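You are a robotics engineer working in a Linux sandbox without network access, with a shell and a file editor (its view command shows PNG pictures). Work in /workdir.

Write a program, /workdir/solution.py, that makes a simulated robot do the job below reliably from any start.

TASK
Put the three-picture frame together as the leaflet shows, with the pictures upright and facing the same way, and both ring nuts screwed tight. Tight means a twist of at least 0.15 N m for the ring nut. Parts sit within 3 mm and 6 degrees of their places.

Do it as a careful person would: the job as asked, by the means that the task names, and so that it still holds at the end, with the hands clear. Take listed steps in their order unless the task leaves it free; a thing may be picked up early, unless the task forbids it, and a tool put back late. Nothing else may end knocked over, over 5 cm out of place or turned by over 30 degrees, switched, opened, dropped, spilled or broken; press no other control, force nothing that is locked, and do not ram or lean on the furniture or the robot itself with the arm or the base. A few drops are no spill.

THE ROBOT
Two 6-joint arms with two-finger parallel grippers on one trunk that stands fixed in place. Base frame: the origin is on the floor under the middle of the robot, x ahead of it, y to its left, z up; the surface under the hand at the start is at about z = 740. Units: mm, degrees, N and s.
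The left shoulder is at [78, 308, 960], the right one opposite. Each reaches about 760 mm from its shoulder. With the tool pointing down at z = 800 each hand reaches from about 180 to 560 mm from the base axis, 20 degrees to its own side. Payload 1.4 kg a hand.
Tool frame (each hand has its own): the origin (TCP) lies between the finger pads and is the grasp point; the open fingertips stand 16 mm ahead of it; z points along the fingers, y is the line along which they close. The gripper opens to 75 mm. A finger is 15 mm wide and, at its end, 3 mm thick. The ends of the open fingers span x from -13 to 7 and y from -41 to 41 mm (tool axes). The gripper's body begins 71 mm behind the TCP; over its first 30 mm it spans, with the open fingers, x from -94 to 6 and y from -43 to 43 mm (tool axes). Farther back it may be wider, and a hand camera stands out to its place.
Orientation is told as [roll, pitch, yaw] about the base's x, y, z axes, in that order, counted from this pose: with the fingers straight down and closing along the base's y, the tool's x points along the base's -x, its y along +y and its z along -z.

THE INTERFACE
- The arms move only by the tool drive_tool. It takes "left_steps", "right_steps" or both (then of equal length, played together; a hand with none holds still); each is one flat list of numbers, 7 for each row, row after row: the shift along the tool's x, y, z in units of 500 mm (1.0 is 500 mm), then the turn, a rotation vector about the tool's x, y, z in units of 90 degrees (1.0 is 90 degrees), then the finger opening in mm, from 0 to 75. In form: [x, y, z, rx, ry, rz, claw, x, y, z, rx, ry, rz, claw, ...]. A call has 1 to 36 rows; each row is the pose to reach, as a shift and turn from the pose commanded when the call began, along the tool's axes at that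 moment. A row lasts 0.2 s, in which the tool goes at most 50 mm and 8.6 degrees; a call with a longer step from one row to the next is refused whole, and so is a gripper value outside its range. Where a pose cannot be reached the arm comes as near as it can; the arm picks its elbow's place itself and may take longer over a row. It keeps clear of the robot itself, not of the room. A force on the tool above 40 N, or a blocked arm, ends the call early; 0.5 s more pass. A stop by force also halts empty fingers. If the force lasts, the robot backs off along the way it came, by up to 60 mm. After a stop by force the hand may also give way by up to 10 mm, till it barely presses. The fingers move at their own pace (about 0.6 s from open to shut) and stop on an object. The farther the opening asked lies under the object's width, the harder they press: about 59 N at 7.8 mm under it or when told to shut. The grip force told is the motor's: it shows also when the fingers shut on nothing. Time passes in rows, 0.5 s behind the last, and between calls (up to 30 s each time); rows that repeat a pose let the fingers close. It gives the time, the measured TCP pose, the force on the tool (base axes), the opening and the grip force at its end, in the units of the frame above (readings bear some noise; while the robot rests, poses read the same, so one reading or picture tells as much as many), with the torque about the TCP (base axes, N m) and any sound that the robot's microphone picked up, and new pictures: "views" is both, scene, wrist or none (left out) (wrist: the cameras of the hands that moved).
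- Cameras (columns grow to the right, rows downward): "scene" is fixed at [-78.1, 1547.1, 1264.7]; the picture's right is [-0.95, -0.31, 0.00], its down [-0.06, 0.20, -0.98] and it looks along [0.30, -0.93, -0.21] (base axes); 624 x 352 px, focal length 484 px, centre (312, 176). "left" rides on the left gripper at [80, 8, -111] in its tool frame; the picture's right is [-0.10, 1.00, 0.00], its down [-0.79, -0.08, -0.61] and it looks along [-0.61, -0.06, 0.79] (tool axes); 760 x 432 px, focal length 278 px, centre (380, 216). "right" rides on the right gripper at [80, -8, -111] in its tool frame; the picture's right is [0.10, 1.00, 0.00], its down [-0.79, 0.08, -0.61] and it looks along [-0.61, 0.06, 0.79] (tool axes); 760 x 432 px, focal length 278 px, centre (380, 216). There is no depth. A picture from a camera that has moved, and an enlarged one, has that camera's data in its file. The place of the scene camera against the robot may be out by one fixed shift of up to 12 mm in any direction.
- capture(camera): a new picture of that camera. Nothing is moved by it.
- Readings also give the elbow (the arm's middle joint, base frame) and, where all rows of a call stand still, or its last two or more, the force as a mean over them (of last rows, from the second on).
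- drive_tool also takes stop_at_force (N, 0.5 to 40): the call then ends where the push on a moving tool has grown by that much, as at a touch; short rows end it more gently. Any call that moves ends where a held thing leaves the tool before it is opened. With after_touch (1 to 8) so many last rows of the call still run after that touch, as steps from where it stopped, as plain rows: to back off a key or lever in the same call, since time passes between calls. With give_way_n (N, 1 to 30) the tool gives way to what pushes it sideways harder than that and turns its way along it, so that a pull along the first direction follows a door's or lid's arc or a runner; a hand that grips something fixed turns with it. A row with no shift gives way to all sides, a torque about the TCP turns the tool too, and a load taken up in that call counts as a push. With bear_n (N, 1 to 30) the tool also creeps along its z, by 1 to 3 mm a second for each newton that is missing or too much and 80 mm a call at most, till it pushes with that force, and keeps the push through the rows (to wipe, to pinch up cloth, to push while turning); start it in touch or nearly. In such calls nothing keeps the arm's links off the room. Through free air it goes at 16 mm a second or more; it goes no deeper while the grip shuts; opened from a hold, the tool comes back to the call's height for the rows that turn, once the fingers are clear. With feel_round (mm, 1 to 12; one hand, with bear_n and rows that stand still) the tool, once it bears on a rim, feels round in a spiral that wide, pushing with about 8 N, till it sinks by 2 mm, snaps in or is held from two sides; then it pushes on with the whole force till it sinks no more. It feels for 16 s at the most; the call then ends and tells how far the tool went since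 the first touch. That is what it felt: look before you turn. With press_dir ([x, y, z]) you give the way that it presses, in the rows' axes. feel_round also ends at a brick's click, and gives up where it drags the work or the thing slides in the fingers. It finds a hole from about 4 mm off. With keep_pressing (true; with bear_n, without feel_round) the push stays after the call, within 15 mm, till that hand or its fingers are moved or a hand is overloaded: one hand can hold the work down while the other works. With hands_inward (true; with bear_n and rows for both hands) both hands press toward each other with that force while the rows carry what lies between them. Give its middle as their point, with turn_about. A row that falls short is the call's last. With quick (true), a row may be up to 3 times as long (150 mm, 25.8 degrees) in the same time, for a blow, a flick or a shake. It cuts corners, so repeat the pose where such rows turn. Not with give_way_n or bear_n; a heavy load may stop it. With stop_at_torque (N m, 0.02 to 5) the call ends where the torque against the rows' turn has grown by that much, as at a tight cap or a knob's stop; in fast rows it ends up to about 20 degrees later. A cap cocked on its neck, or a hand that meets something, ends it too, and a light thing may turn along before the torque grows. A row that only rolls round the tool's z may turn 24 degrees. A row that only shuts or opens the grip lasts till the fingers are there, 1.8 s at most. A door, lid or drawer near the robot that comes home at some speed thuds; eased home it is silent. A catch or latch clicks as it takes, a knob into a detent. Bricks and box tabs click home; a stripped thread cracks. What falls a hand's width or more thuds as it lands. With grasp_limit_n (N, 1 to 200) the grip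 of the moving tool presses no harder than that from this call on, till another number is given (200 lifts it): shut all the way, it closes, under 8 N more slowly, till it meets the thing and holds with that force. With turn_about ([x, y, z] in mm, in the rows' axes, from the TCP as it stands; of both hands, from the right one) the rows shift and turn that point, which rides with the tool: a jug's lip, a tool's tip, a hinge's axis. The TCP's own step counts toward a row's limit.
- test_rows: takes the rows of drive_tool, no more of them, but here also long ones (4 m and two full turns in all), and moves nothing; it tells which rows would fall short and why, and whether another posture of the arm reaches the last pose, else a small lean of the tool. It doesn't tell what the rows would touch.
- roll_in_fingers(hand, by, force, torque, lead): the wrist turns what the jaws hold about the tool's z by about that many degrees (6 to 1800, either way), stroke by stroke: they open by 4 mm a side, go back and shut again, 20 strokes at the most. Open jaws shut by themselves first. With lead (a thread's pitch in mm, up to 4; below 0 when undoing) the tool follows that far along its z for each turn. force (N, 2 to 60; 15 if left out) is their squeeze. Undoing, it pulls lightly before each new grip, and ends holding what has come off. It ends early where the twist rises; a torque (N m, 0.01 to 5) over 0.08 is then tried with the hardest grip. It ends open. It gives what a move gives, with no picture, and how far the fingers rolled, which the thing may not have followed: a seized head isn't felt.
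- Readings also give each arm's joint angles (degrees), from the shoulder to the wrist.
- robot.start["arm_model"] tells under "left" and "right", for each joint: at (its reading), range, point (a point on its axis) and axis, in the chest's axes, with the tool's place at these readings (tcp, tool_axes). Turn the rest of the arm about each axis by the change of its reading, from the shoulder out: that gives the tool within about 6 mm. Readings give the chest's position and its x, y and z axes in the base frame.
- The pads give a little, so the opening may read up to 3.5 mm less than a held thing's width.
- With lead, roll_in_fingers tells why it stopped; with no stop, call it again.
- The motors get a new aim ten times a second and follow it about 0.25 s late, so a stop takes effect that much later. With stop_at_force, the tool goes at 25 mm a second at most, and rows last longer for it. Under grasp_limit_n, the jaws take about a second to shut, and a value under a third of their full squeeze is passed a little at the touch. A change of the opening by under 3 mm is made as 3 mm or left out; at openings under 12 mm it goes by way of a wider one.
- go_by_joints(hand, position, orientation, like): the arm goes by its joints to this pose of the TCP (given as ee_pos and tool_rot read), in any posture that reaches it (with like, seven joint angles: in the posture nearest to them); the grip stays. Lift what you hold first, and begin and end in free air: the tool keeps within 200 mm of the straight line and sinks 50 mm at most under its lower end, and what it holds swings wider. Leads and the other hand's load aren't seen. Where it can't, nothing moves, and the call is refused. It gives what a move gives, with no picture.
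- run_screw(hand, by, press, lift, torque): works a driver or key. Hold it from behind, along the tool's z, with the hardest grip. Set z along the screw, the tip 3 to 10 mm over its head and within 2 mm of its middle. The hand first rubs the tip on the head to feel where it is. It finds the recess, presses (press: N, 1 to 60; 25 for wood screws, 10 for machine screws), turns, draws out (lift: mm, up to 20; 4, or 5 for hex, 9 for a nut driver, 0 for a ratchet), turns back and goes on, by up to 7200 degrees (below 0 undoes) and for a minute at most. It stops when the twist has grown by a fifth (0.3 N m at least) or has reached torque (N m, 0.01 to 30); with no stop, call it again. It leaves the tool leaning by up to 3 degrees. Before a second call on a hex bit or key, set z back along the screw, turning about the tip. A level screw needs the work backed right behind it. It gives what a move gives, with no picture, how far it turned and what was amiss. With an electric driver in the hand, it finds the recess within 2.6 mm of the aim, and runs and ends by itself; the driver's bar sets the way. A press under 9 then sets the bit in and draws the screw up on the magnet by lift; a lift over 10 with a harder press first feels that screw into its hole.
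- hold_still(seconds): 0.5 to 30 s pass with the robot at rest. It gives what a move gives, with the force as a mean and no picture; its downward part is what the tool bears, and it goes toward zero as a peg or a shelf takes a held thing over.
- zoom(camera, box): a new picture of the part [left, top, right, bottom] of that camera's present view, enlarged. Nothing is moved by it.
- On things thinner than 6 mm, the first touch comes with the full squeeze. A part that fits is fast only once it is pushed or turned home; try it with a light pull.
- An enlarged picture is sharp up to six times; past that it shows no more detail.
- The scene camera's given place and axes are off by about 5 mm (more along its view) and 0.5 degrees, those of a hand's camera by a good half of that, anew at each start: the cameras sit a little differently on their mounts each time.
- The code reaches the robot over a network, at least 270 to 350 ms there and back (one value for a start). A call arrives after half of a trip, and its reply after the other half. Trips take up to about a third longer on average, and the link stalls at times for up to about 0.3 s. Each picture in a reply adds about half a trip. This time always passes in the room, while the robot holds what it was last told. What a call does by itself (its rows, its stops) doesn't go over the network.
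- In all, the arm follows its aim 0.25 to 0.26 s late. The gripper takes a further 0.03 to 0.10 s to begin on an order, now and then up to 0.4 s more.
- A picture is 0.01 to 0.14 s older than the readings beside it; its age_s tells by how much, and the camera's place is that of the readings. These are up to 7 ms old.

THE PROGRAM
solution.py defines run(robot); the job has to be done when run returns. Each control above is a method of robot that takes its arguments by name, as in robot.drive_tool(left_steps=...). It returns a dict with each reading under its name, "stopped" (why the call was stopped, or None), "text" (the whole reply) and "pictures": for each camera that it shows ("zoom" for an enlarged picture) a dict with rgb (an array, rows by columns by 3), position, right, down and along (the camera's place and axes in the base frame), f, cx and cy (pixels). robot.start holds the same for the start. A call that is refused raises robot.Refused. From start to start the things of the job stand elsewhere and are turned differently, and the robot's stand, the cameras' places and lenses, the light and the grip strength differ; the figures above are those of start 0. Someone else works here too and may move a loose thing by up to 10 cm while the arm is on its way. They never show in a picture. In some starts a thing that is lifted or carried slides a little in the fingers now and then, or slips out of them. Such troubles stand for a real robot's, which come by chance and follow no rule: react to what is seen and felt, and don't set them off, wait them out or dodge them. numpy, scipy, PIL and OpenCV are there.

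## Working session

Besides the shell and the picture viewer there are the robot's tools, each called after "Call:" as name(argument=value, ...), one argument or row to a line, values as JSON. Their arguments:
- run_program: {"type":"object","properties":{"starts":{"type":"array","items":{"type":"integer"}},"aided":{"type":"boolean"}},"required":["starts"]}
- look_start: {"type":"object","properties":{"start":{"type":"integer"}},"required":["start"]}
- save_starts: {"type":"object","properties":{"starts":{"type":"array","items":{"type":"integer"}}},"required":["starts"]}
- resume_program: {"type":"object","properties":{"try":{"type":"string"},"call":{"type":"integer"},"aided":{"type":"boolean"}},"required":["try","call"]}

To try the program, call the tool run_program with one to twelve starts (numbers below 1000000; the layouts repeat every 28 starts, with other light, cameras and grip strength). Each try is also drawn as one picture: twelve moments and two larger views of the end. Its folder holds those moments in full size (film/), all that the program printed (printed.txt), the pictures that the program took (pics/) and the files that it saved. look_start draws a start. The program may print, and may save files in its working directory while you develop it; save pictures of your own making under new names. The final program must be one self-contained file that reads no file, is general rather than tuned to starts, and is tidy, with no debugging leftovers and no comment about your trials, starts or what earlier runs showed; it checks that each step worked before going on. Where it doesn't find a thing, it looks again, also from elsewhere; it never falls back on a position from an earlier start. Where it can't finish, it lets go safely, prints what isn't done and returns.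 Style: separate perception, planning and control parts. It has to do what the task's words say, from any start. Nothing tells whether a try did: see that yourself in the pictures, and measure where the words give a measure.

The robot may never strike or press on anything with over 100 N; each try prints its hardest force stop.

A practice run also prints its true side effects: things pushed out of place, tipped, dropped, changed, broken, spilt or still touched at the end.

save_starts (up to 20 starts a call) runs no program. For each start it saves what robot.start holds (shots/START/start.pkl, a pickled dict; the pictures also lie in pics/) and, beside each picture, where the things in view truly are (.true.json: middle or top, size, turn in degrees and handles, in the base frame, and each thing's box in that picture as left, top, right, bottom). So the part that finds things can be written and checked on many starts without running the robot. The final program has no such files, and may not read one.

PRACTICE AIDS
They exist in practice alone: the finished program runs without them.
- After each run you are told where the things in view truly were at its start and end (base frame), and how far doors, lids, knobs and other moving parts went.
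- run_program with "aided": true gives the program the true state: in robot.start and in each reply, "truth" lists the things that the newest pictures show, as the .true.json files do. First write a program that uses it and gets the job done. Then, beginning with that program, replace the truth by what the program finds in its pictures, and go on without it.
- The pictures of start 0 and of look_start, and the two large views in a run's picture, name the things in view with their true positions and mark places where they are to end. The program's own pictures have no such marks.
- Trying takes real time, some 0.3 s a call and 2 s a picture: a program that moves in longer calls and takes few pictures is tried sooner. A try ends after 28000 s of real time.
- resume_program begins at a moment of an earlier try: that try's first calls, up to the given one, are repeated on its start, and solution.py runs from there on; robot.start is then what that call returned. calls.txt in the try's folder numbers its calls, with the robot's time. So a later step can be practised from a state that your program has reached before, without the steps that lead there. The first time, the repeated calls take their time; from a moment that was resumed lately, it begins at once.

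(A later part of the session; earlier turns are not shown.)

```bash
cd /workdir && cat src/p60_plan.py src/p61_grips.py
```

```text
# ======================================================================================================================
# Planning: clearance, routes and viewpoints
# ======================================================================================================================

class Trouble(Exception):
    """A step cannot go on as planned."""


# The tool's pose on a thing, the thing's width there, the opening to come with, and how awkward the grip is. Only a
# `final` grip can bring the thing to its goal. The fingers go `sink` mm lower than told, and may touch the kinds `brush`.
Grip = namedtuple("Grip", "tool width opening cost sink final brush", defaults=[0.0, True, ()])
Move = namedtuple("Move", "cost hand grip place final")

TRUNK = np.array([((-300, -440, 0), (160, 440, 880)), ((-300, -380, 0), (115, 380, 1100))], float)
ARM_BOXES = {1: np.array([((-45, -45, -45), (45, 45, 309))], float), 2: np.array([((-45, -45, -45), (290, 45, 105))], float)}


def box_distance(points, boxes):
    """How far points lie outside the nearest box; below zero inside one."""
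    flat = np.ascontiguousarray(points.reshape(-1, 3).T)[:, None]
    beyond = np.maximum(boxes[:, 0].T[..., None] - flat, flat - boxes[:, 1].T[..., None])
    return (np.linalg.norm(np.maximum(beyond, 0), axis=0) + np.minimum(beyond.max(0), 0)).min(0).reshape(points.shape[:-1])


def strain(q):
    """How near a posture is to a straight elbow or to the end of a joint's range; infinite where there is none."""
    room = np.minimum(q - JOINT_RANGES[0], JOINT_RANGES[1] - q) / (15, 15, 45, 15, 15, 12)
    return np.nan_to_num(np.square(np.maximum(1 - room, 0)).sum(-1), nan=np.inf)


def joint_path(side, corners, length=32.0, degrees=6.0):
    """Joint angles, row by row, along straight joint-space legs; the tool starts and stops softly."""
    fine = np.concatenate([np.linspace(a, b, 40)[bool(k):] for k, (a, b) in enumerate(zip(corners, corners[1:]))])
    steps = offset(tool_at(side, fine[:-1]), tool_at(side, fine[1:]))
    rows = np.r_[0, np.cumsum(np.maximum(np.linalg.norm(steps[:, :3], axis=1) / length, np.linalg.norm(steps[:, 3:], axis=1) / degrees))]
    pace = np.ones(int(rows[-1]) + 3)
    pace[[0, -1]], pace[[1, -2]] = 0.3, 0.7
    marks = np.cumsum(pace) / pace.sum() * rows[-1]
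    return np.stack([np.interp(marks, rows, column) for column in fine.T], 1)


class Planner:
    """Finds poses and routes that are within reach and clear of everything on the map."""
    DETOUR = 0.45

    def __init__(self, world):
        self.world = world

    def clearance(self, T, balls, but=()):
        """For each pose, the gap between balls that ride on it and the table and the things that are not carried."""
        points = np.ascontiguousarray(apply(T, balls[:, :3]).reshape(-1, 3).T)
        gap, radii = points[2] - TABLE + FLOOR_GIVE, np.resize(balls[:, 3], points.shape[1])
        for thing in self.world.things:
            if thing not in but and not isinstance(thing.carrier, Hand):
                back, kind = inv(thing.pose), thing.kind
                local = back[:3, :3] @ points + back[:3, 3:]
                near = (np.abs(local - kind.middle[:, None]) - kind.half[:, None]).max(0) < radii + 55
                if near.any():
                    gap[near] = np.minimum(gap[near], box_distance(local[:, near].T, kind.bounds))
        return (gap - radii).reshape(*T.shape[:-2], -1).min(-1)

    def elbow_room(self, hand, q):
        """For each posture, the gap between the hand with its forearm and the rest of the robot."""
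        poses = hand.links(q)
        balls = gripper_balls(hand.opening)[::3]
        forearm = np.array([(x, 0, 55) for x in (60, 130, 190, 245)], float)
        points = np.concatenate([apply(poses[:, 6], balls[:, :3]), apply(poses[:, 2], forearm)], 1)
        other = next(h for h in self.world.hands.values() if h is not hand)
        theirs = other.links(other.joints)
        bulk = np.array([((-94, -62, -260), (110, 62, -50)), ((-60, -50, -50), (8, 50, 16))], float)
        gap = np.min([box_distance(apply(inv(theirs[k]), points), boxes) for k, boxes in {6: bulk, **ARM_BOXES}.items()], 0)
        gap = (gap - np.r_[balls[:, 3], [45] * 4]).min(1)
        return np.minimum(gap, (box_distance(points[:, :-4], TRUNK) - balls[:, 3]).min(1))

    def bulk(self, hand):
        """The balls of a hand and of what it carries."""
        loads = [np.c_[apply(t.place, t.kind.balls[:, :3]), t.kind.balls[:, 3]] for t in self.world.things if t.carrier is hand]
        return np.concatenate([gripper_balls(hand.opening)] + loads)

    def raised(self, hand, q, height):
        """Postures that take the tool straight up, and draw it in toward the shoulder where it has to be."""
        T = tool_at(hand.side, q)
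        inward = unit((shoulder(hand.side) - T[:3, 3]) * (1, 1, 0))
        for drawn in (0, 0.3, 0.6, 1.0):
            way = joints_for(hand.side, pose(np.outer(np.linspace(0, height, 1 + height // 25), drawn * inward + EZ)) @ T)
            if np.isfinite(way).all():
                return [q, *way[1:]]
        return [q]

    def route(self, hand, goal):
        """Joint angles that lead to the posture `goal`, over the things if the straight way is not clear."""
        if not np.isfinite(goal).all():
            raise Trouble(f"the {hand.side} arm cannot reach")
        start, balls = hand.joints, self.bulk(hand)
        ends = np.minimum(self.clearance(hand.tool_at(np.array([start, goal])), balls), 20)
        options = []
        for first, last in sorted(itertools.product((0, 50, 100, 150), repeat=2), key=sum):
            corners = self.raised(hand, start, first) + self.raised(hand, goal, last)[::-1]
            probe = joint_path(hand.side, corners, 8.0, 3.0)
            poses = hand.tool_at(probe)
            aside = [np.linalg.norm(poses[:, :2, 3] - poses[k, :2, 3], axis=1) + np.abs(probe - probe[k])[:, 4:].max(1) for k in (0, -1)]
            wanted = np.minimum(np.minimum(ends[0] + 0.3 * aside[0], ends[1] + 0.3 * aside[1]) - 2, 20) - 20 * (aside[0] < 5)
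            short = max((wanted - self.clearance(poses, balls)).max(), (15 - self.elbow_room(hand, probe[::3])).max())
            if short <= 0:
                return joint_path(hand.side, corners)
            options.append((short, corners))
        short, corners = min(options, key=lambda option: option[0])
        note('ROUTE short', short)
        if short > 10:
            raise Trouble(f"the {hand.side} arm has no clear way")
        return joint_path(hand.side, corners)

    def viewpoint(self, hand, point, distance, wanted=None, room=25.0):
        """A posture in which the camera sees a point past the fingertips, if given looking along `wanted`."""
        azimuth = np.degrees(np.arctan2(*(point - shoulder(hand.side))[1::-1]))
        swing, lean, roll, far = (g.ravel() for g in np.meshgrid(np.arange(-90, 91, 30), np.arange(-10, 71, 10),
                                                                 np.arange(-90, 91, 30), (1.0, 1.25, 1.6)))
        R = turn(2, azimuth + swing) @ turn(1, -lean) @ turn(2, roll) @ FINGERS_DOWN
        ray = unit(np.array([-0.36, 0, 1]))
        poses = pose(point) @ R @ pose(-hand.mount[:3, 3] - np.outer(distance * far, ray))
        q = hand.joints_for(poses)
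        cost = 0.5 * strain(q) + np.abs(q - hand.joints).max(1) / 150 + 2 * (far - 1)
        cost += 3 * (1 - ((R[:, :3, :3] @ ray) @ unit(np.atleast_2d((0.5, 0, -1) if wanted is None else wanted)).T).max(1))
        balls = self.bulk(hand)
        screens = [(hand.camera @ seen, boxes, grow) for seen, boxes, grow in self.world.blockers(hand, hand)]
        order = np.argsort(np.nan_to_num(cost, nan=np.inf))[:np.isfinite(cost).sum()]
        for some in (order[k:k + 60] for k in range(0, len(order), 60)):
            for k in some[(self.clearance(poses[some], balls) > room) & (self.elbow_room(hand, q[some]) > 40)]:
                back = inv(poses[k] @ hand.mount)
                sight = apply(back, [point])
                if not hidden(sight - 30 * unit(sight), [(back @ T, boxes, grow) for T, boxes, grow in screens])[0]:
                    return q[k]
        raise Trouble(f"the {hand.side} camera cannot be brought there")

    def effort(self, hand, places, grips, but=(), gap=3.0):
        """How awkward each grip is on a thing at these places (the first is where it is taken or let go), with the
        hand's way in and way up; infinite where it is impossible."""
        tools = stack([places])[None] @ stack([grip.tool for grip in grips])[:, None]
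        ways = np.concatenate([tools[:, :1] @ shift(z=-45), tools, shift(z=25) @ tools[:, -1:]], 1)
        strains = strain(hand.joints_for(ways))
        cost = strains.mean(1) + 3 * strains[:, 1:-1].max(1)
        sorts = [(grip.opening, grip.width, grip.brush) for grip in grips]
        for sort in {sort for sort, value in zip(sorts, cost) if np.isfinite(value)}:
            some = np.isfinite(cost) & [other == sort for other in sorts]
            wide, narrow = gripper_balls(sort[0]), gripper_balls(sort[1] + 6)
            ignored = [*but, *(thing for thing in self.world.things if thing.kind in sort[2])]
            room = np.c_[self.clearance(ways[some, :2], wide, ignored), self.clearance(ways[some, 1:], narrow, ignored),
                         (box_distance(apply(ways[some], wide[:, :3]), TRUNK) - wide[:, 3]).min(-1) - 12].min(1)
            cost[some] += np.where(room < gap, np.inf, 0.2 * np.exp((gap - np.maximum(room, gap)) / 5))
        return cost

    def next_move(self, thing, grips, goals, spots=(), shunned=()):
        """The first move on the easiest way to one of the goals, by way of spots on the table where that is needed:
        the cost of the whole way, the hand, the grip, and where to put the thing. Tool poses near the shunned
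        ones have failed before."""
        hands = list(self.world.hands.values())
        own = [thing] + [rider for rider in self.world.things if rider.carrier is thing]

        def efforts(places, but):
            return np.array([[self.effort(hand, place, grips, but) for hand in hands] for place in places])

        here = efforts([thing.pose], [thing])[0] + [grip.cost for grip in grips]
        for tool in shunned:
            here += 0.5 * np.exp(-np.square(offset(tool, thing.pose @ stack([grip.tool for grip in grips])) / 20).sum(1))
        keep = [k for k, grip in enumerate(grips) if grip.final or k in np.argsort(here.min(0))[:12]]
        grips, here = [grips[k] for k in keep], here[:, keep]
        base = np.array([grip.cost if grip.final else np.inf for grip in grips])
        places, there, rest = list(goals), efforts(goals, own) + np.where(np.isfinite(base), 0, np.inf), np.zeros(len(goals))
        if (here + there).min() > self.DETOUR and len(spots):
            places, there = places + list(spots), np.concatenate([there, efforts(spots, own)])
            rest = np.r_[rest, np.full(len(spots), np.inf)]
            for _ in range(3):
                onward = (there + rest[:, None, None]).min(0) + base
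                rest[len(goals):] = (there[len(goals):] + onward).min((1, 2)) + self.DETOUR
        total = here + there + rest[:, None, None]
        place, hand, grip = np.unravel_index(total.argmin(), total.shape)
        return Move(total.min(), hands[hand], grips[grip], stack([places[place]])[0], place < len(goals))


def grip_at(point, frame, lean, bite=0.0):
    """The tool's pose with its fingers `lean` degrees off the frame's -z, and `point` `bite` mm ahead of the TCP."""
    return pose(point) @ frame @ turn(1, -lean) @ FINGERS_DOWN @ shift(z=-bite)


def post_grips(beside_rod):
    """Grips across the grooves, across the faces and, shallow enough to stay in front of a rod, on the near flange."""
    by_grooves = [Grip(grip_at((0, 0, 70), turn(2, yaw), lean), 17.9, 42, (lean - 15) ** 2 / 4000 + 0.4 * (lean < 0), final=not beside_rod)
                  for yaw in (0, 180) for lean in range(-30, 51, 10)]
    by_faces = [Grip(grip_at((0, 0, 70), turn(2, yaw), lean), 20.0, 42, 0.1 + (lean - 5) ** 2 / 2500 + 0.4 * (lean < 0), final=lean >= 0)
                for yaw in (90, 270) for lean in range(-30, 51, 10)]
    by_flange = [Grip(grip_at((0, 0, 74), turn(2, yaw) @ shift(x=-back), lean), 17.9, 42, 0.1 + (lean - 30) ** 2 / 4000, brush=(FOOT,))
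                 for yaw in (0, 180) for lean, back in ((35, 19), (45, 17), (55, 17))]
    return by_grooves + by_faces + by_flange * beside_rod


def card_grips():
    """Grips across the edges and, for where those are out of reach, across the faces."""
    return ([Grip(grip_at((0, 0, 60), np.eye(4), lean, 8), 70.0, WIDEST, (lean - 25) ** 2 / 5000) for lean in range(10, 61, 5)]
            + [Grip(grip_at((0, 0, 60), turn(2, yaw) @ shift(x=along), lean, 8), 5.0, 30, 1.2 + (lean - 20) ** 2 / 5000 + (along / 60) ** 2)
               for yaw in (90, 270) for along in (0, -12, -22) for lean in range(10, 56, 5)])


def head_grips():
    return [Grip(grip_at((0, 0, 8), turn(2, yaw) @ shift(x=along), lean, 9.7 + lean / 10), 34.0, 56, (lean - 20) ** 2 / 5000 + (along / 40) ** 2)
            for yaw in (90, 270) for along in (0, -15, -30) for lean in range(0, 41, 5)]


def lying_tool(point, frame, lean, width, height):
    """The tool's pose on a point of a nut that lies as LYING tells, with the lowest fingertip this high."""
    tool = grip_at(apply(LYING, point), frame, lean, 10)
    tips = apply(tool, gripper_balls(width + 6)[:, :3])
    lowest = tips[np.abs(tips[:, 2] - tips[:, 2].min()) < 0.5].mean(0)
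    aside = (apply(LYING, point) - lowest) @ frame[:3, 0] * frame[:3, 0] * (1, 1, 0) * min(abs(lean) / 30, 1) * (0.6 if lean > 0 else 0.3)
    return inv(LYING) @ pose(aside) @ shift(z=height - lowest[2]) @ tool


def lying_nut_grips():
    """Grips across the barrel, the higher ones for a nut next to a rim, and across the edges of the ring."""
    grips = []
    for yaw, skew, lean, roll in itertools.product((0, 180), (-30, -15, 0, 15, 30), (-12, 0, 15, 30, 42), (-30, -15, 0, 15, 30)):
        for height in (1.5, 6.5) if abs(roll) < 20 else (1.0,):
            tool = lying_tool((0, 0, 6), turn(2, yaw + skew) @ turn(0, roll), lean, 16.0, height - 0.1 * abs(roll) * (height > 5))
            cost = (lean ** 2 + 3 * roll ** 2 + 4 * skew ** 2) / 12000 + 0.3 * (height > 5)
            grips.append(Grip(tool, 16.0 + abs(skew) / 8, 30, cost, 0.0, skew == 0 and abs(roll) < 20 and height < 5))
    return grips + [Grip(lying_tool(RING, turn(2, 0), -32, 24.0, 0.7), 24.0, 42, 0.15, 1.5)]


def standing_nut_grips():
    return [turning_grip(yaw, lean) for yaw in (0, 70, 90, 110, 180, 250, 270, 290) for lean in (10, 20, 30, 40)]


def turning_grip(yaw, lean):
    """A grip from above on an upright nut: on its barrel, or at a yaw of 0 or 180 on the edges of its ring."""
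    return Grip(grip_at((0, 0, 7), turn(2, yaw), lean, 16), 16.0 if yaw % 180 else 24.0, 44, lean ** 2 / 8000 + 0.1 * (yaw % 180 == 0))
```

```bash
cd /workdir && cat src/p70_ctrl.py src/p80_skills.py
```

```text
# ======================================================================================================================
# Control: the link to the robot, and arms that make up for their own friction
# ======================================================================================================================

class Link:
    """Makes the calls, and hands every reading on to the map."""

    def __init__(self, robot, world):
        self.robot, self.world = robot, world
        self.read(robot.start)

    def call(self, control, **arguments):
        try:
            reply = getattr(self.robot, control)(**arguments)
        except self.robot.Refused as refusal:
            raise Trouble(f"{control} was refused: {refusal}") from refusal
        self.read(reply)
        return reply

    def read(self, reply):
        for side, hand in self.world.hands.items():
            if side + "_ee_pos" not in reply:
                continue
            q = np.delete(np.array(reply[side + "_joint angles"], float), 2)
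            tool = pose(reply[side + "_ee_pos"], Rotation.from_euler("xyz", reply[side + "_tool_rot"], degrees=True).as_matrix())
            J = joint_jacobian(side, q)
            q += np.linalg.solve(J.T @ J + 0.5 * np.eye(6), J.T @ offset(tool_at(side, q), tool @ FINGERS_DOWN))
            if hand.reading is not None:
                hand.play = np.clip(hand.play - (q - hand.reading) / 0.15, -1, 1)
                self.world.moved(hand, np.abs(q - hand.reading).max())
            hand.reading, hand.opening = q, float(reply[side + "_grip_width"])


class Arm:
    """Moves one hand. A joint stops short of its command by a lag that depends on the way it last went;
    the commands lead by that lag, which is learned as the arm moves."""
    FRICTION = np.array([0.38, 0.8, 0.68, 0.42, 0.42, 0.4])
    CREEP_GAIN = np.array([0.3, 0.3, 0.3, 1, 1, 0.7])

    def __init__(self, link, hand):
        self.link, self.hand, self.side = link, hand, hand.side
        self.commanded, self.jaws = None, WIDEST
        self.centre, self.band = np.zeros(6), self.FRICTION.copy()
        self.synchronise()

    def synchronise(self):
        """Gives the arm an absolute command, so that the rows that follow start from a known pose."""
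        q = np.clip(self.hand.reading + self.centre, *JOINT_RANGES)
        self.commanded = tool_at(self.side, q)
        angles = Rotation.from_matrix((self.commanded @ inv(FINGERS_DOWN))[:3, :3]).as_euler("xyz", degrees=True)
        self.link.call("go_by_joints", hand=self.side, position=self.commanded[:3, 3].tolist(), orientation=angles.tolist(),
                       like=np.insert(q, 2, 0).tolist())

    def send(self, poses, jaws=None, **options):
        """Commands these poses, a row each. Any stop is trouble, unless it only tells that something shifted in the
        jaws as they moved."""
        standing, self.jaws = jaws is not None, self.jaws if jaws is None else float(jaws)
        poses = stepped(stack([self.commanded, poses]), 45, 8)
        while len(poses):
            rows = np.c_[offset(self.commanded, poses) / (500, 500, 500, 90, 90, 90), np.full(len(poses), self.jaws)][:36]
            rows = rows[np.maximum.accumulate(np.linalg.norm(rows[:, 3:6], axis=1)) < 1.9]
            reply = self.link.call("drive_tool", **{self.side + "_steps": rows.ravel().tolist()}, **options)
            self.commanded, poses = poses[len(rows) - 1], poses[len(rows):]
            astray = np.linalg.norm(self.commanded[:3, 3] - tool_at(self.side, self.hand.reading)[:3, 3]) > 35
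            if reply["stopped"] or astray:
                self.synchronise()
                if not standing:
                    raise Trouble(f"the {self.side} arm was stopped: {reply['stopped'] or 'it fell short'}")
                return self.link.call("drive_tool", **{self.side + "_steps": [0, 0, 0, 0, 0, 0, self.jaws] * 3})
        return reply

    def follow(self, path, learn=0.4, **options):
        """Takes the joints along a path. Where nothing is in the way, the share `learn` of the miss corrects the lag,
        and so does the creeping of joints that were to stay still."""
        hand, path = self.hand, np.asarray(path, float)
        if not np.isfinite(path).all():
            raise Trouble(f"the {self.side} arm cannot reach")
        anchor = start = hand.joints
        way, run, aims = np.zeros(6), np.zeros(6), []
        for q in path:
            going = np.abs(q - anchor) > np.where(way == np.sign(q - anchor), 0.0, 0.03)
            turned = going & (np.sign(q - anchor) != way)
            run = np.where(turned, 0, run) + going * np.abs(q - anchor)
            way, anchor = np.where(going, np.sign(q - anchor), way), np.where(going, q, anchor)
            aims.append(anchor + way * self.band * np.interp(run, (0, 0.1, 0.8, 2), (0.2, 0.62, 0.8, 1)))
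        reply = self.send(tool_at(self.side, np.array(aims) + self.centre), **options)
        hand.play = np.where(run > 1.0, -way, hand.play)
        short = learn * np.clip(anchor - hand.joints, -1, 1) * (run > 0.5)
        crept = np.clip(hand.joints - start, -1, 1) * (run == 0) * (learn > 0)
        self.centre += 0.8 * short - self.CREEP_GAIN * (crept + 0.3 * self.band * np.clip(crept / 0.2, -1, 1) ** 3)
        self.band = np.clip(self.band + 0.2 * short * way, 0.6 * self.FRICTION, 1.5 * self.FRICTION)
        return reply

    def glide(self, *goals, pace=6.0, about=(0, 0, 0), **options):
        """Goes through the tool poses on straight lines for the tool's point `about`, by `pace` mm a row.
        A wrist joint that would only stick and slip is held still, and the big joints make up for it."""
        hand, point = self.hand, pose(about)
        poses = stepped(stack([hand.pose, *goals]) @ point, pace, min(0.6 * pace, 5.0)) @ inv(point)
        path = np.clip(hand.joints_for(poses, loosely=True), *JOINT_RANGES)
        if np.abs(offset(poses, hand.tool_at(path))).max() > 8:
            raise Trouble(f"the {self.side} arm cannot reach")
        still = (np.abs(path - hand.joints).max(0) < 0.55) & (np.arange(6) > 2)
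        J = (adjoint(inv(point)) @ joint_jacobian(self.side, hand.joints))[:3]
        withheld = (path - hand.joints) * still
        path = path - withheld + np.pad(withheld @ np.linalg.solve(J[:, :3], J).T, ((0, 0), (0, 3)))
        return self.follow(path, **options)

    def trim(self, step):
        """Turns some joints by small angles. Each swings out first, so that it always comes in from the same side."""
        out = -np.array([1.2, 1.8, 1.8, 2, 2, 2.5]) * (step != 0)
        self.follow(self.hand.joints + step + np.outer((0.7, 1, 1, 0.75, 0.5, 0.3, 0.15, 0.05, 0), out), learn=0.45)

    def dip(self, degrees):
        """Lowers the tool by the shoulder alone: the other joints stay stuck, so the way is known exactly."""
        self.follow(self.hand.joints + np.outer((0.6, 1), degrees * np.eye(6)[1]), learn=0)

    def set_jaws(self, opening, rows=3, **options):
        return self.send(stack([self.commanded] * rows), opening, **options)


class Eye:
    """Takes pictures with one hand's camera and corrects the map by them."""

    def __init__(self, link, hand):
        self.link, self.world, self.hand = link, link.world, hand
        first = Shot(link.robot.start["pictures"][hand.side])
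        self.focal, self.size = first.f, first.size

    def shoot(self, points=None, margin=12.0):
        """The whole picture, or the closest enlargement that shows these points with a margin in mm."""
        if points is not None:
            seen = apply(inv(self.hand.camera), np.reshape(points, (-1, 3)))
            pixels = self.focal * seen[:, :2] / np.maximum(seen[:, 2:], 1) + self.size / 2
            rim = self.focal * margin / max(seen[:, 2].min(), 50)
            half = self.size / 2 * max(1 / 6, ((np.ptp(pixels, axis=0) + 2 * rim) / self.size).max())
            if half[0] < 0.42 * self.size[0]:
                middle = np.clip((pixels.min(0) + pixels.max(0)) / 2, half, self.size - half)
                reply = self.link.call("zoom", camera=self.hand.side, box=np.r_[middle - half, middle + half].tolist())
                return Shot(reply["pictures"]["zoom"])
        return Shot(self.link.call("capture", camera=self.hand.side)["pictures"][self.hand.side])

    def trial(self, shot, body, shape=None):
        """Fits a thing where it is expected. The fit agrees if enough of the outline lies there, and the thing
        counts as found if enough of it shows as well."""
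        seen, _, doubt = self.world.expect(body, self.hand)
        shape = shape or body.kind.shape
        fit = fit_shape(shape, seen, shot, self.world.blockers(self.hand, body), doubt + shape.error)
        step = offset(seen, fit.seen)
        fit.agrees = fit.support > max(0.55, 0.95 - 0.05 * fit.pieces) and step @ np.linalg.solve(doubt + shape.error, step) < 60
        fit.found = fit.agrees and fit.pieces >= 8
        return fit

    def fit(self, shot, body, shape=None):
        """Fits a thing, and corrects the map if the fit agrees."""
        fit = self.trial(shot, body, shape)
        if fit.agrees:
            self.world.saw(body, self.hand, fit, (shape or body.kind.shape).error)
        return fit


# ======================================================================================================================
# Control: skills
# ======================================================================================================================

Lookout = namedtuple("Lookout", "hand joints")


def sparing_step(J, miss):
    """The step that mends most of a miss with the fewest joints, since each joint that moves adds its own error."""
    count = J.shape[1]
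    masks = lattice(*[(0, 1)] * count)[1:]
    steps = np.array([-np.linalg.solve((J * mask).T @ (J * mask) + 0.05 * np.eye(count), (J * mask).T @ miss) for mask in masks])
    return np.clip(steps[np.argmin(np.linalg.norm(miss + steps @ J.T, axis=1) + 0.3 * masks.sum(1))], -3, 3)


class Worker:
    """Looks at things, takes them, carries them and lowers them into places."""

    def __init__(self, robot):
        self.world = Map()
        self.link, self.planner = Link(robot, self.world), Planner(self.world)
        self.left, self.right = self.hands = tuple(self.world.hands.values())
        self.arms = {hand: Arm(self.link, hand) for hand in self.hands}
        self.eyes = {hand: Eye(self.link, hand) for hand in self.hands}
        self.move, self.home, self.shunned = None, None, []

    def other(self, hand):
        return self.left if hand is self.right else self.right

    def go(self, hand, q):
        self.arms[hand].follow(self.planner.route(hand, q))

    def park(self, hand):
        q = joints_for(hand.side, shift(260, -430 * SENSE[hand.side], 1000) @ FINGERS_DOWN)
        if np.abs(q - hand.joints).max() > 3:
            self.go(hand, q)

    def calibrate(self, hand):
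        """Finds where the camera sits on the hand, from the fingers that it sees."""
        for opening in (30, 48):
            self.arms[hand].set_jaws(opening)
            shot = self.eyes[hand].shoot(apply(hand.pose, [(0, -opening / 2, 5), (0, opening / 2, 5)]))
            self.eyes[hand].fit(shot, hand, finger_shape(hand.opening))

    def look(self, hand, thing, *others, frame=None, margin=10.0):
        """Fits a thing, and others with it, in the closest picture of it (or of the points `frame`) that the camera
        gives from where it is. Tells whether the thing was found."""
        shot = self.eyes[hand].shoot(apply(thing.pose, thing.kind.balls[:, :3]) if frame is None else frame, margin)
        return [self.eyes[hand].fit(shot, body).found for body in (*others, thing)][-1]

    def look_from(self, lookouts, frames, thing, *others, margin=10.0):
        """The same for several frames from each lookout; a lookout without joint angles is where its hand is."""
        def way(lookout):
            return 0 if lookout.joints is None else np.abs(lookout.joints - lookout.hand.joints).max()

        found = []
        for lookout in sorted(lookouts, key=way):
            if way(lookout) > 3:
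                self.go(*lookout)
            found.append(any([self.look(lookout.hand, thing, *others, frame=frame, margin=margin) for frame in frames]))
        return found

    def take(self, hand, thing, grip):
        arm = self.arms[hand]
        self.park(self.other(hand))
        arm.set_jaws(grip.opening, 1)
        self.go(hand, hand.joints_for(thing.pose @ grip.tool @ shift(z=-45)))
        self.shunned.append(thing.pose @ grip.tool)
        if not self.look(hand, thing, margin=15):
            self.world.loosen(thing, spread([3] * 3, [3] * 3))
            if not self.look(hand, thing, margin=25):
                raise Trouble(f"the {thing.kind.name} is not where it was")
        room = min((grip.opening - grip.width) / 2 - 1.5, 3.0)
        for _ in range(4):
            arm.glide(thing.pose @ grip.tool @ shift(z=-22), pace=8, learn=0.7)
            self.look(hand, thing)
            note('  near', offset(thing.pose @ grip.tool @ shift(z=-22), hand.pose))
            if abs(offset(hand.pose, thing.pose @ grip.tool @ shift(z=-22))[1]) < room:
                break
            arm.glide(thing.pose @ grip.tool @ shift(z=-40), pace=10, learn=0)
        arm.glide(shift(z=-grip.sink) @ thing.pose @ grip.tool, pace=7, learn=0)
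        miss, self.home = offset(thing.pose @ grip.tool, hand.pose), thing.pose
        if miss[2] < -4.5:
            note('take', thing.kind.name, hand.side, 'miss', miss)
            raise Trouble(f"the fingers do not get around the {thing.kind.name}")
        for rider in self.world.things:
            if rider.carrier is thing:
                self.world.hand_over(rider, None)
        arm.set_jaws(0, 2)
        note('take', thing.kind.name, hand.side, 'miss', miss, 'width', hand.opening)
        if not -5.0 < hand.opening - grip.width < 1.5:
            raise Trouble(f"the {thing.kind.name} is not in the fingers")
        lever = adjoint(grip.tool)
        self.world.put(thing, inv(grip.tool @ nudge(miss * (1, 0, 1, 0, 1, 0))), lever @ (spread(2, 1, 2, 5, 8, 5) if thing.kind is NUT else spread(1, 0.3, 1, 0.4, 1.5, 0.4)) @ lever.T, hand)
        arm.glide(shift(z=25) @ hand.pose, pace=8, learn=0)
        self.check_hold(thing)
        self.shunned.pop()

    def check_hold(self, thing, *others, lookouts=(), frames=(None,)):
        """Looks at a thing in the fingers, where it may have slid."""
        lever = adjoint(inv(thing.place))
        for slide, margin in ((spread(0.3, 0.05, 0.3, 0.1, 0.5, 0.1), 10), (spread(4, 0.3, 4, 1, 8, 1), 25)):
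            self.world.loosen(thing, lever @ slide @ lever.T)
            found = self.look_from(lookouts or [Lookout(thing.carrier, None)], frames, thing, *others, margin=margin)
            if all(found):
                break
        if not any(found):
            raise Trouble(f"the {thing.kind.name} is not seen in the fingers")

    def carry(self, thing, place):
        self.go(thing.carrier, thing.carrier.joints_for(place @ inv(thing.place)))

    def let_go(self, thing, opening, base=None):
        hand = thing.carrier
        self.world.hand_over(thing, base)
        self.world.loosen(thing, spread([1] * 3, [1] * 3))
        self.arms[hand].set_jaws(opening, 3)
        self.arms[hand].glide(hand.pose @ shift(z=-40), pace=10, learn=0)

    def put_down(self, thing, place, opening):
        hand = thing.carrier
        self.carry(thing, shift(z=20) @ place)
        self.check_hold(thing)
        for depth in (5, 9, 13):
            self.arms[hand].glide(shift(z=-depth) @ place @ inv(thing.place), pace=4, learn=0)
            note('put down', depth, thing.pose[:3, 3] - place[:3, 3])
            if thing.pose[2, 3] - place[2, 3] > 2.5 - depth:
                break
        self.let_go(thing, opening)

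    def fetch(self, thing, grips, goals, spots=()):
        """Gets a thing into a hand in such a way that it can be brought to one of the goals."""
        for _ in range(5):
            if thing.carrier is None:
                self.move = move = self.planner.next_move(thing, grips, goals, spots, self.shunned)
                note('move', thing.kind.name, '%.2f' % move.cost, move.hand.side, 'lean %.0f' % (180 - tilt_of(move.grip.tool)), move.grip.width, move.place[:3, 3], move.final)
                if not np.isfinite(move.cost):
                    break
                self.take(move.hand, thing, move.grip)
            if self.move.final:
                return self.move
            self.put_down(thing, self.move.place, self.move.grip.opening)
            self.world.loosen(thing, spread([1] * 3, [2] * 3))
            self.look(self.move.hand, thing)
        raise Trouble(f"no way was found to take the {thing.kind.name}")

    def held(self):
        return next((thing for thing in self.world.things if isinstance(thing.carrier, Hand)), None)

    def caught(self, thing):
        """Whether a held thing is still among others, so that it would drag them along."""
        return self.planner.clearance(thing.pose[None], thing.kind.balls)[0] < 0

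    def draw_clear(self, hand):
        """Takes a hand straight up, till it is clear of everything along with what it holds."""
        poses = shift(z=np.arange(0.0, 121, 10)) @ hand.pose
        poses = poses[np.minimum.accumulate(np.isfinite(hand.joints_for(poses)).all(1))]
        clear = np.flatnonzero(self.planner.clearance(poses, self.planner.bulk(hand)) > 15) if len(poses) else []
        if len(poses) > 1 and 0 not in clear:
            self.arms[hand].glide(poses[clear[0] if len(clear) else -1], pace=8, learn=0)

    def aim(self, thing, base, place, points, look, within, height=8.0):
        """Hovers a held thing over its pose `place` on `base`, such that a dip of the shoulder brings its `points`
        `within` so many mm (along x and y) of where they are then. `look()` brings the map up to date.
        Returns the degrees of dip for each mm, and the height that the thing hovers at."""
        hand = thing.carrier
        arm, joints = self.arms[hand], [0, 1, 2, 5][:2 + len(points)]

        def misses(q):
            now, lower = (apply(inv(base.pose) @ hand.tool_at(q + dip * np.eye(6)[1]) @ thing.place, points) for dip in (0, 1))
            away = now - apply(place, points)
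            aside = (away - (lower - now) * away[:, 2:] / (lower - now)[:, 2:])[:, :2]
            return np.r_[(aside / within).ravel(), (away[:, 2].min() - height) / 3], (now - lower)[:, 2].mean()

        def askew():
            now = inv(base.pose) @ thing.pose
            return np.abs(offset(place, now)[3:]).max() > 2.5 or np.ptp(apply(now, points)[:, 2]) > 6

        fresh = False
        for trims in range(15):
            if trims == 0 or askew():
                arm.glide(*(base.pose @ shift(z=np.array([height + 10, height + 2])) @ place @ inv(thing.place)),
                          about=apply(thing.place, points).mean(0), learn=0.7)
                note('  level', offset(base.pose @ place, thing.pose)[3:], arm.centre)
            else:
                miss = misses(hand.joints)[0]
                J = np.array([misses(hand.joints + 0.1 * np.eye(6)[k])[0] - miss for k in joints]).T / 0.1
                step, before = np.eye(6)[joints].T @ sparing_step(J, miss), hand.joints
                arm.trim(step)
                note('      trim', step, hand.joints - before - step)
            if trims == 0 or trims % 5 == 4 or np.abs(misses(hand.joints)[0]).max() < 1 + 0.06 * trims:
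                look()
                fresh = True
            miss, sink = misses(hand.joints)
            note('  aim', trims, 'seen' if fresh else '    ', miss[:-1].reshape(-1, 2).ravel() * np.tile(within, len(points)), 'h %.1f' % (height + 3 * miss[-1]), offset(base.pose @ place, thing.pose)[3:])
            fresh = False
            if np.abs(miss).max() < 1 + 0.06 * trims and not askew():
                break
        if np.abs(miss).max() > 3:
            raise Trouble(f"the {thing.kind.name} cannot be brought over its place")
        return 1 / sink, height + 3 * miss[-1]

    def peck(self, thing, base, place, points, look, within, depth):
        rate, height = self.aim(thing, base, place, points, look, within)
        self.arms[thing.carrier].dip(rate * (height + depth))
        note('  PECK c%d' % CALLS[0], *(apply(inv(base.pose) @ thing.pose, points) - apply(place, points)))
        return rate

    def lower(self, thing, base, places, about=(0, 0, 0), pace=4.0):
        self.arms[thing.carrier].glide(*(base.pose @ stack(places) @ inv(thing.place)), about=apply(thing.place, about), pace=pace, learn=0)
```

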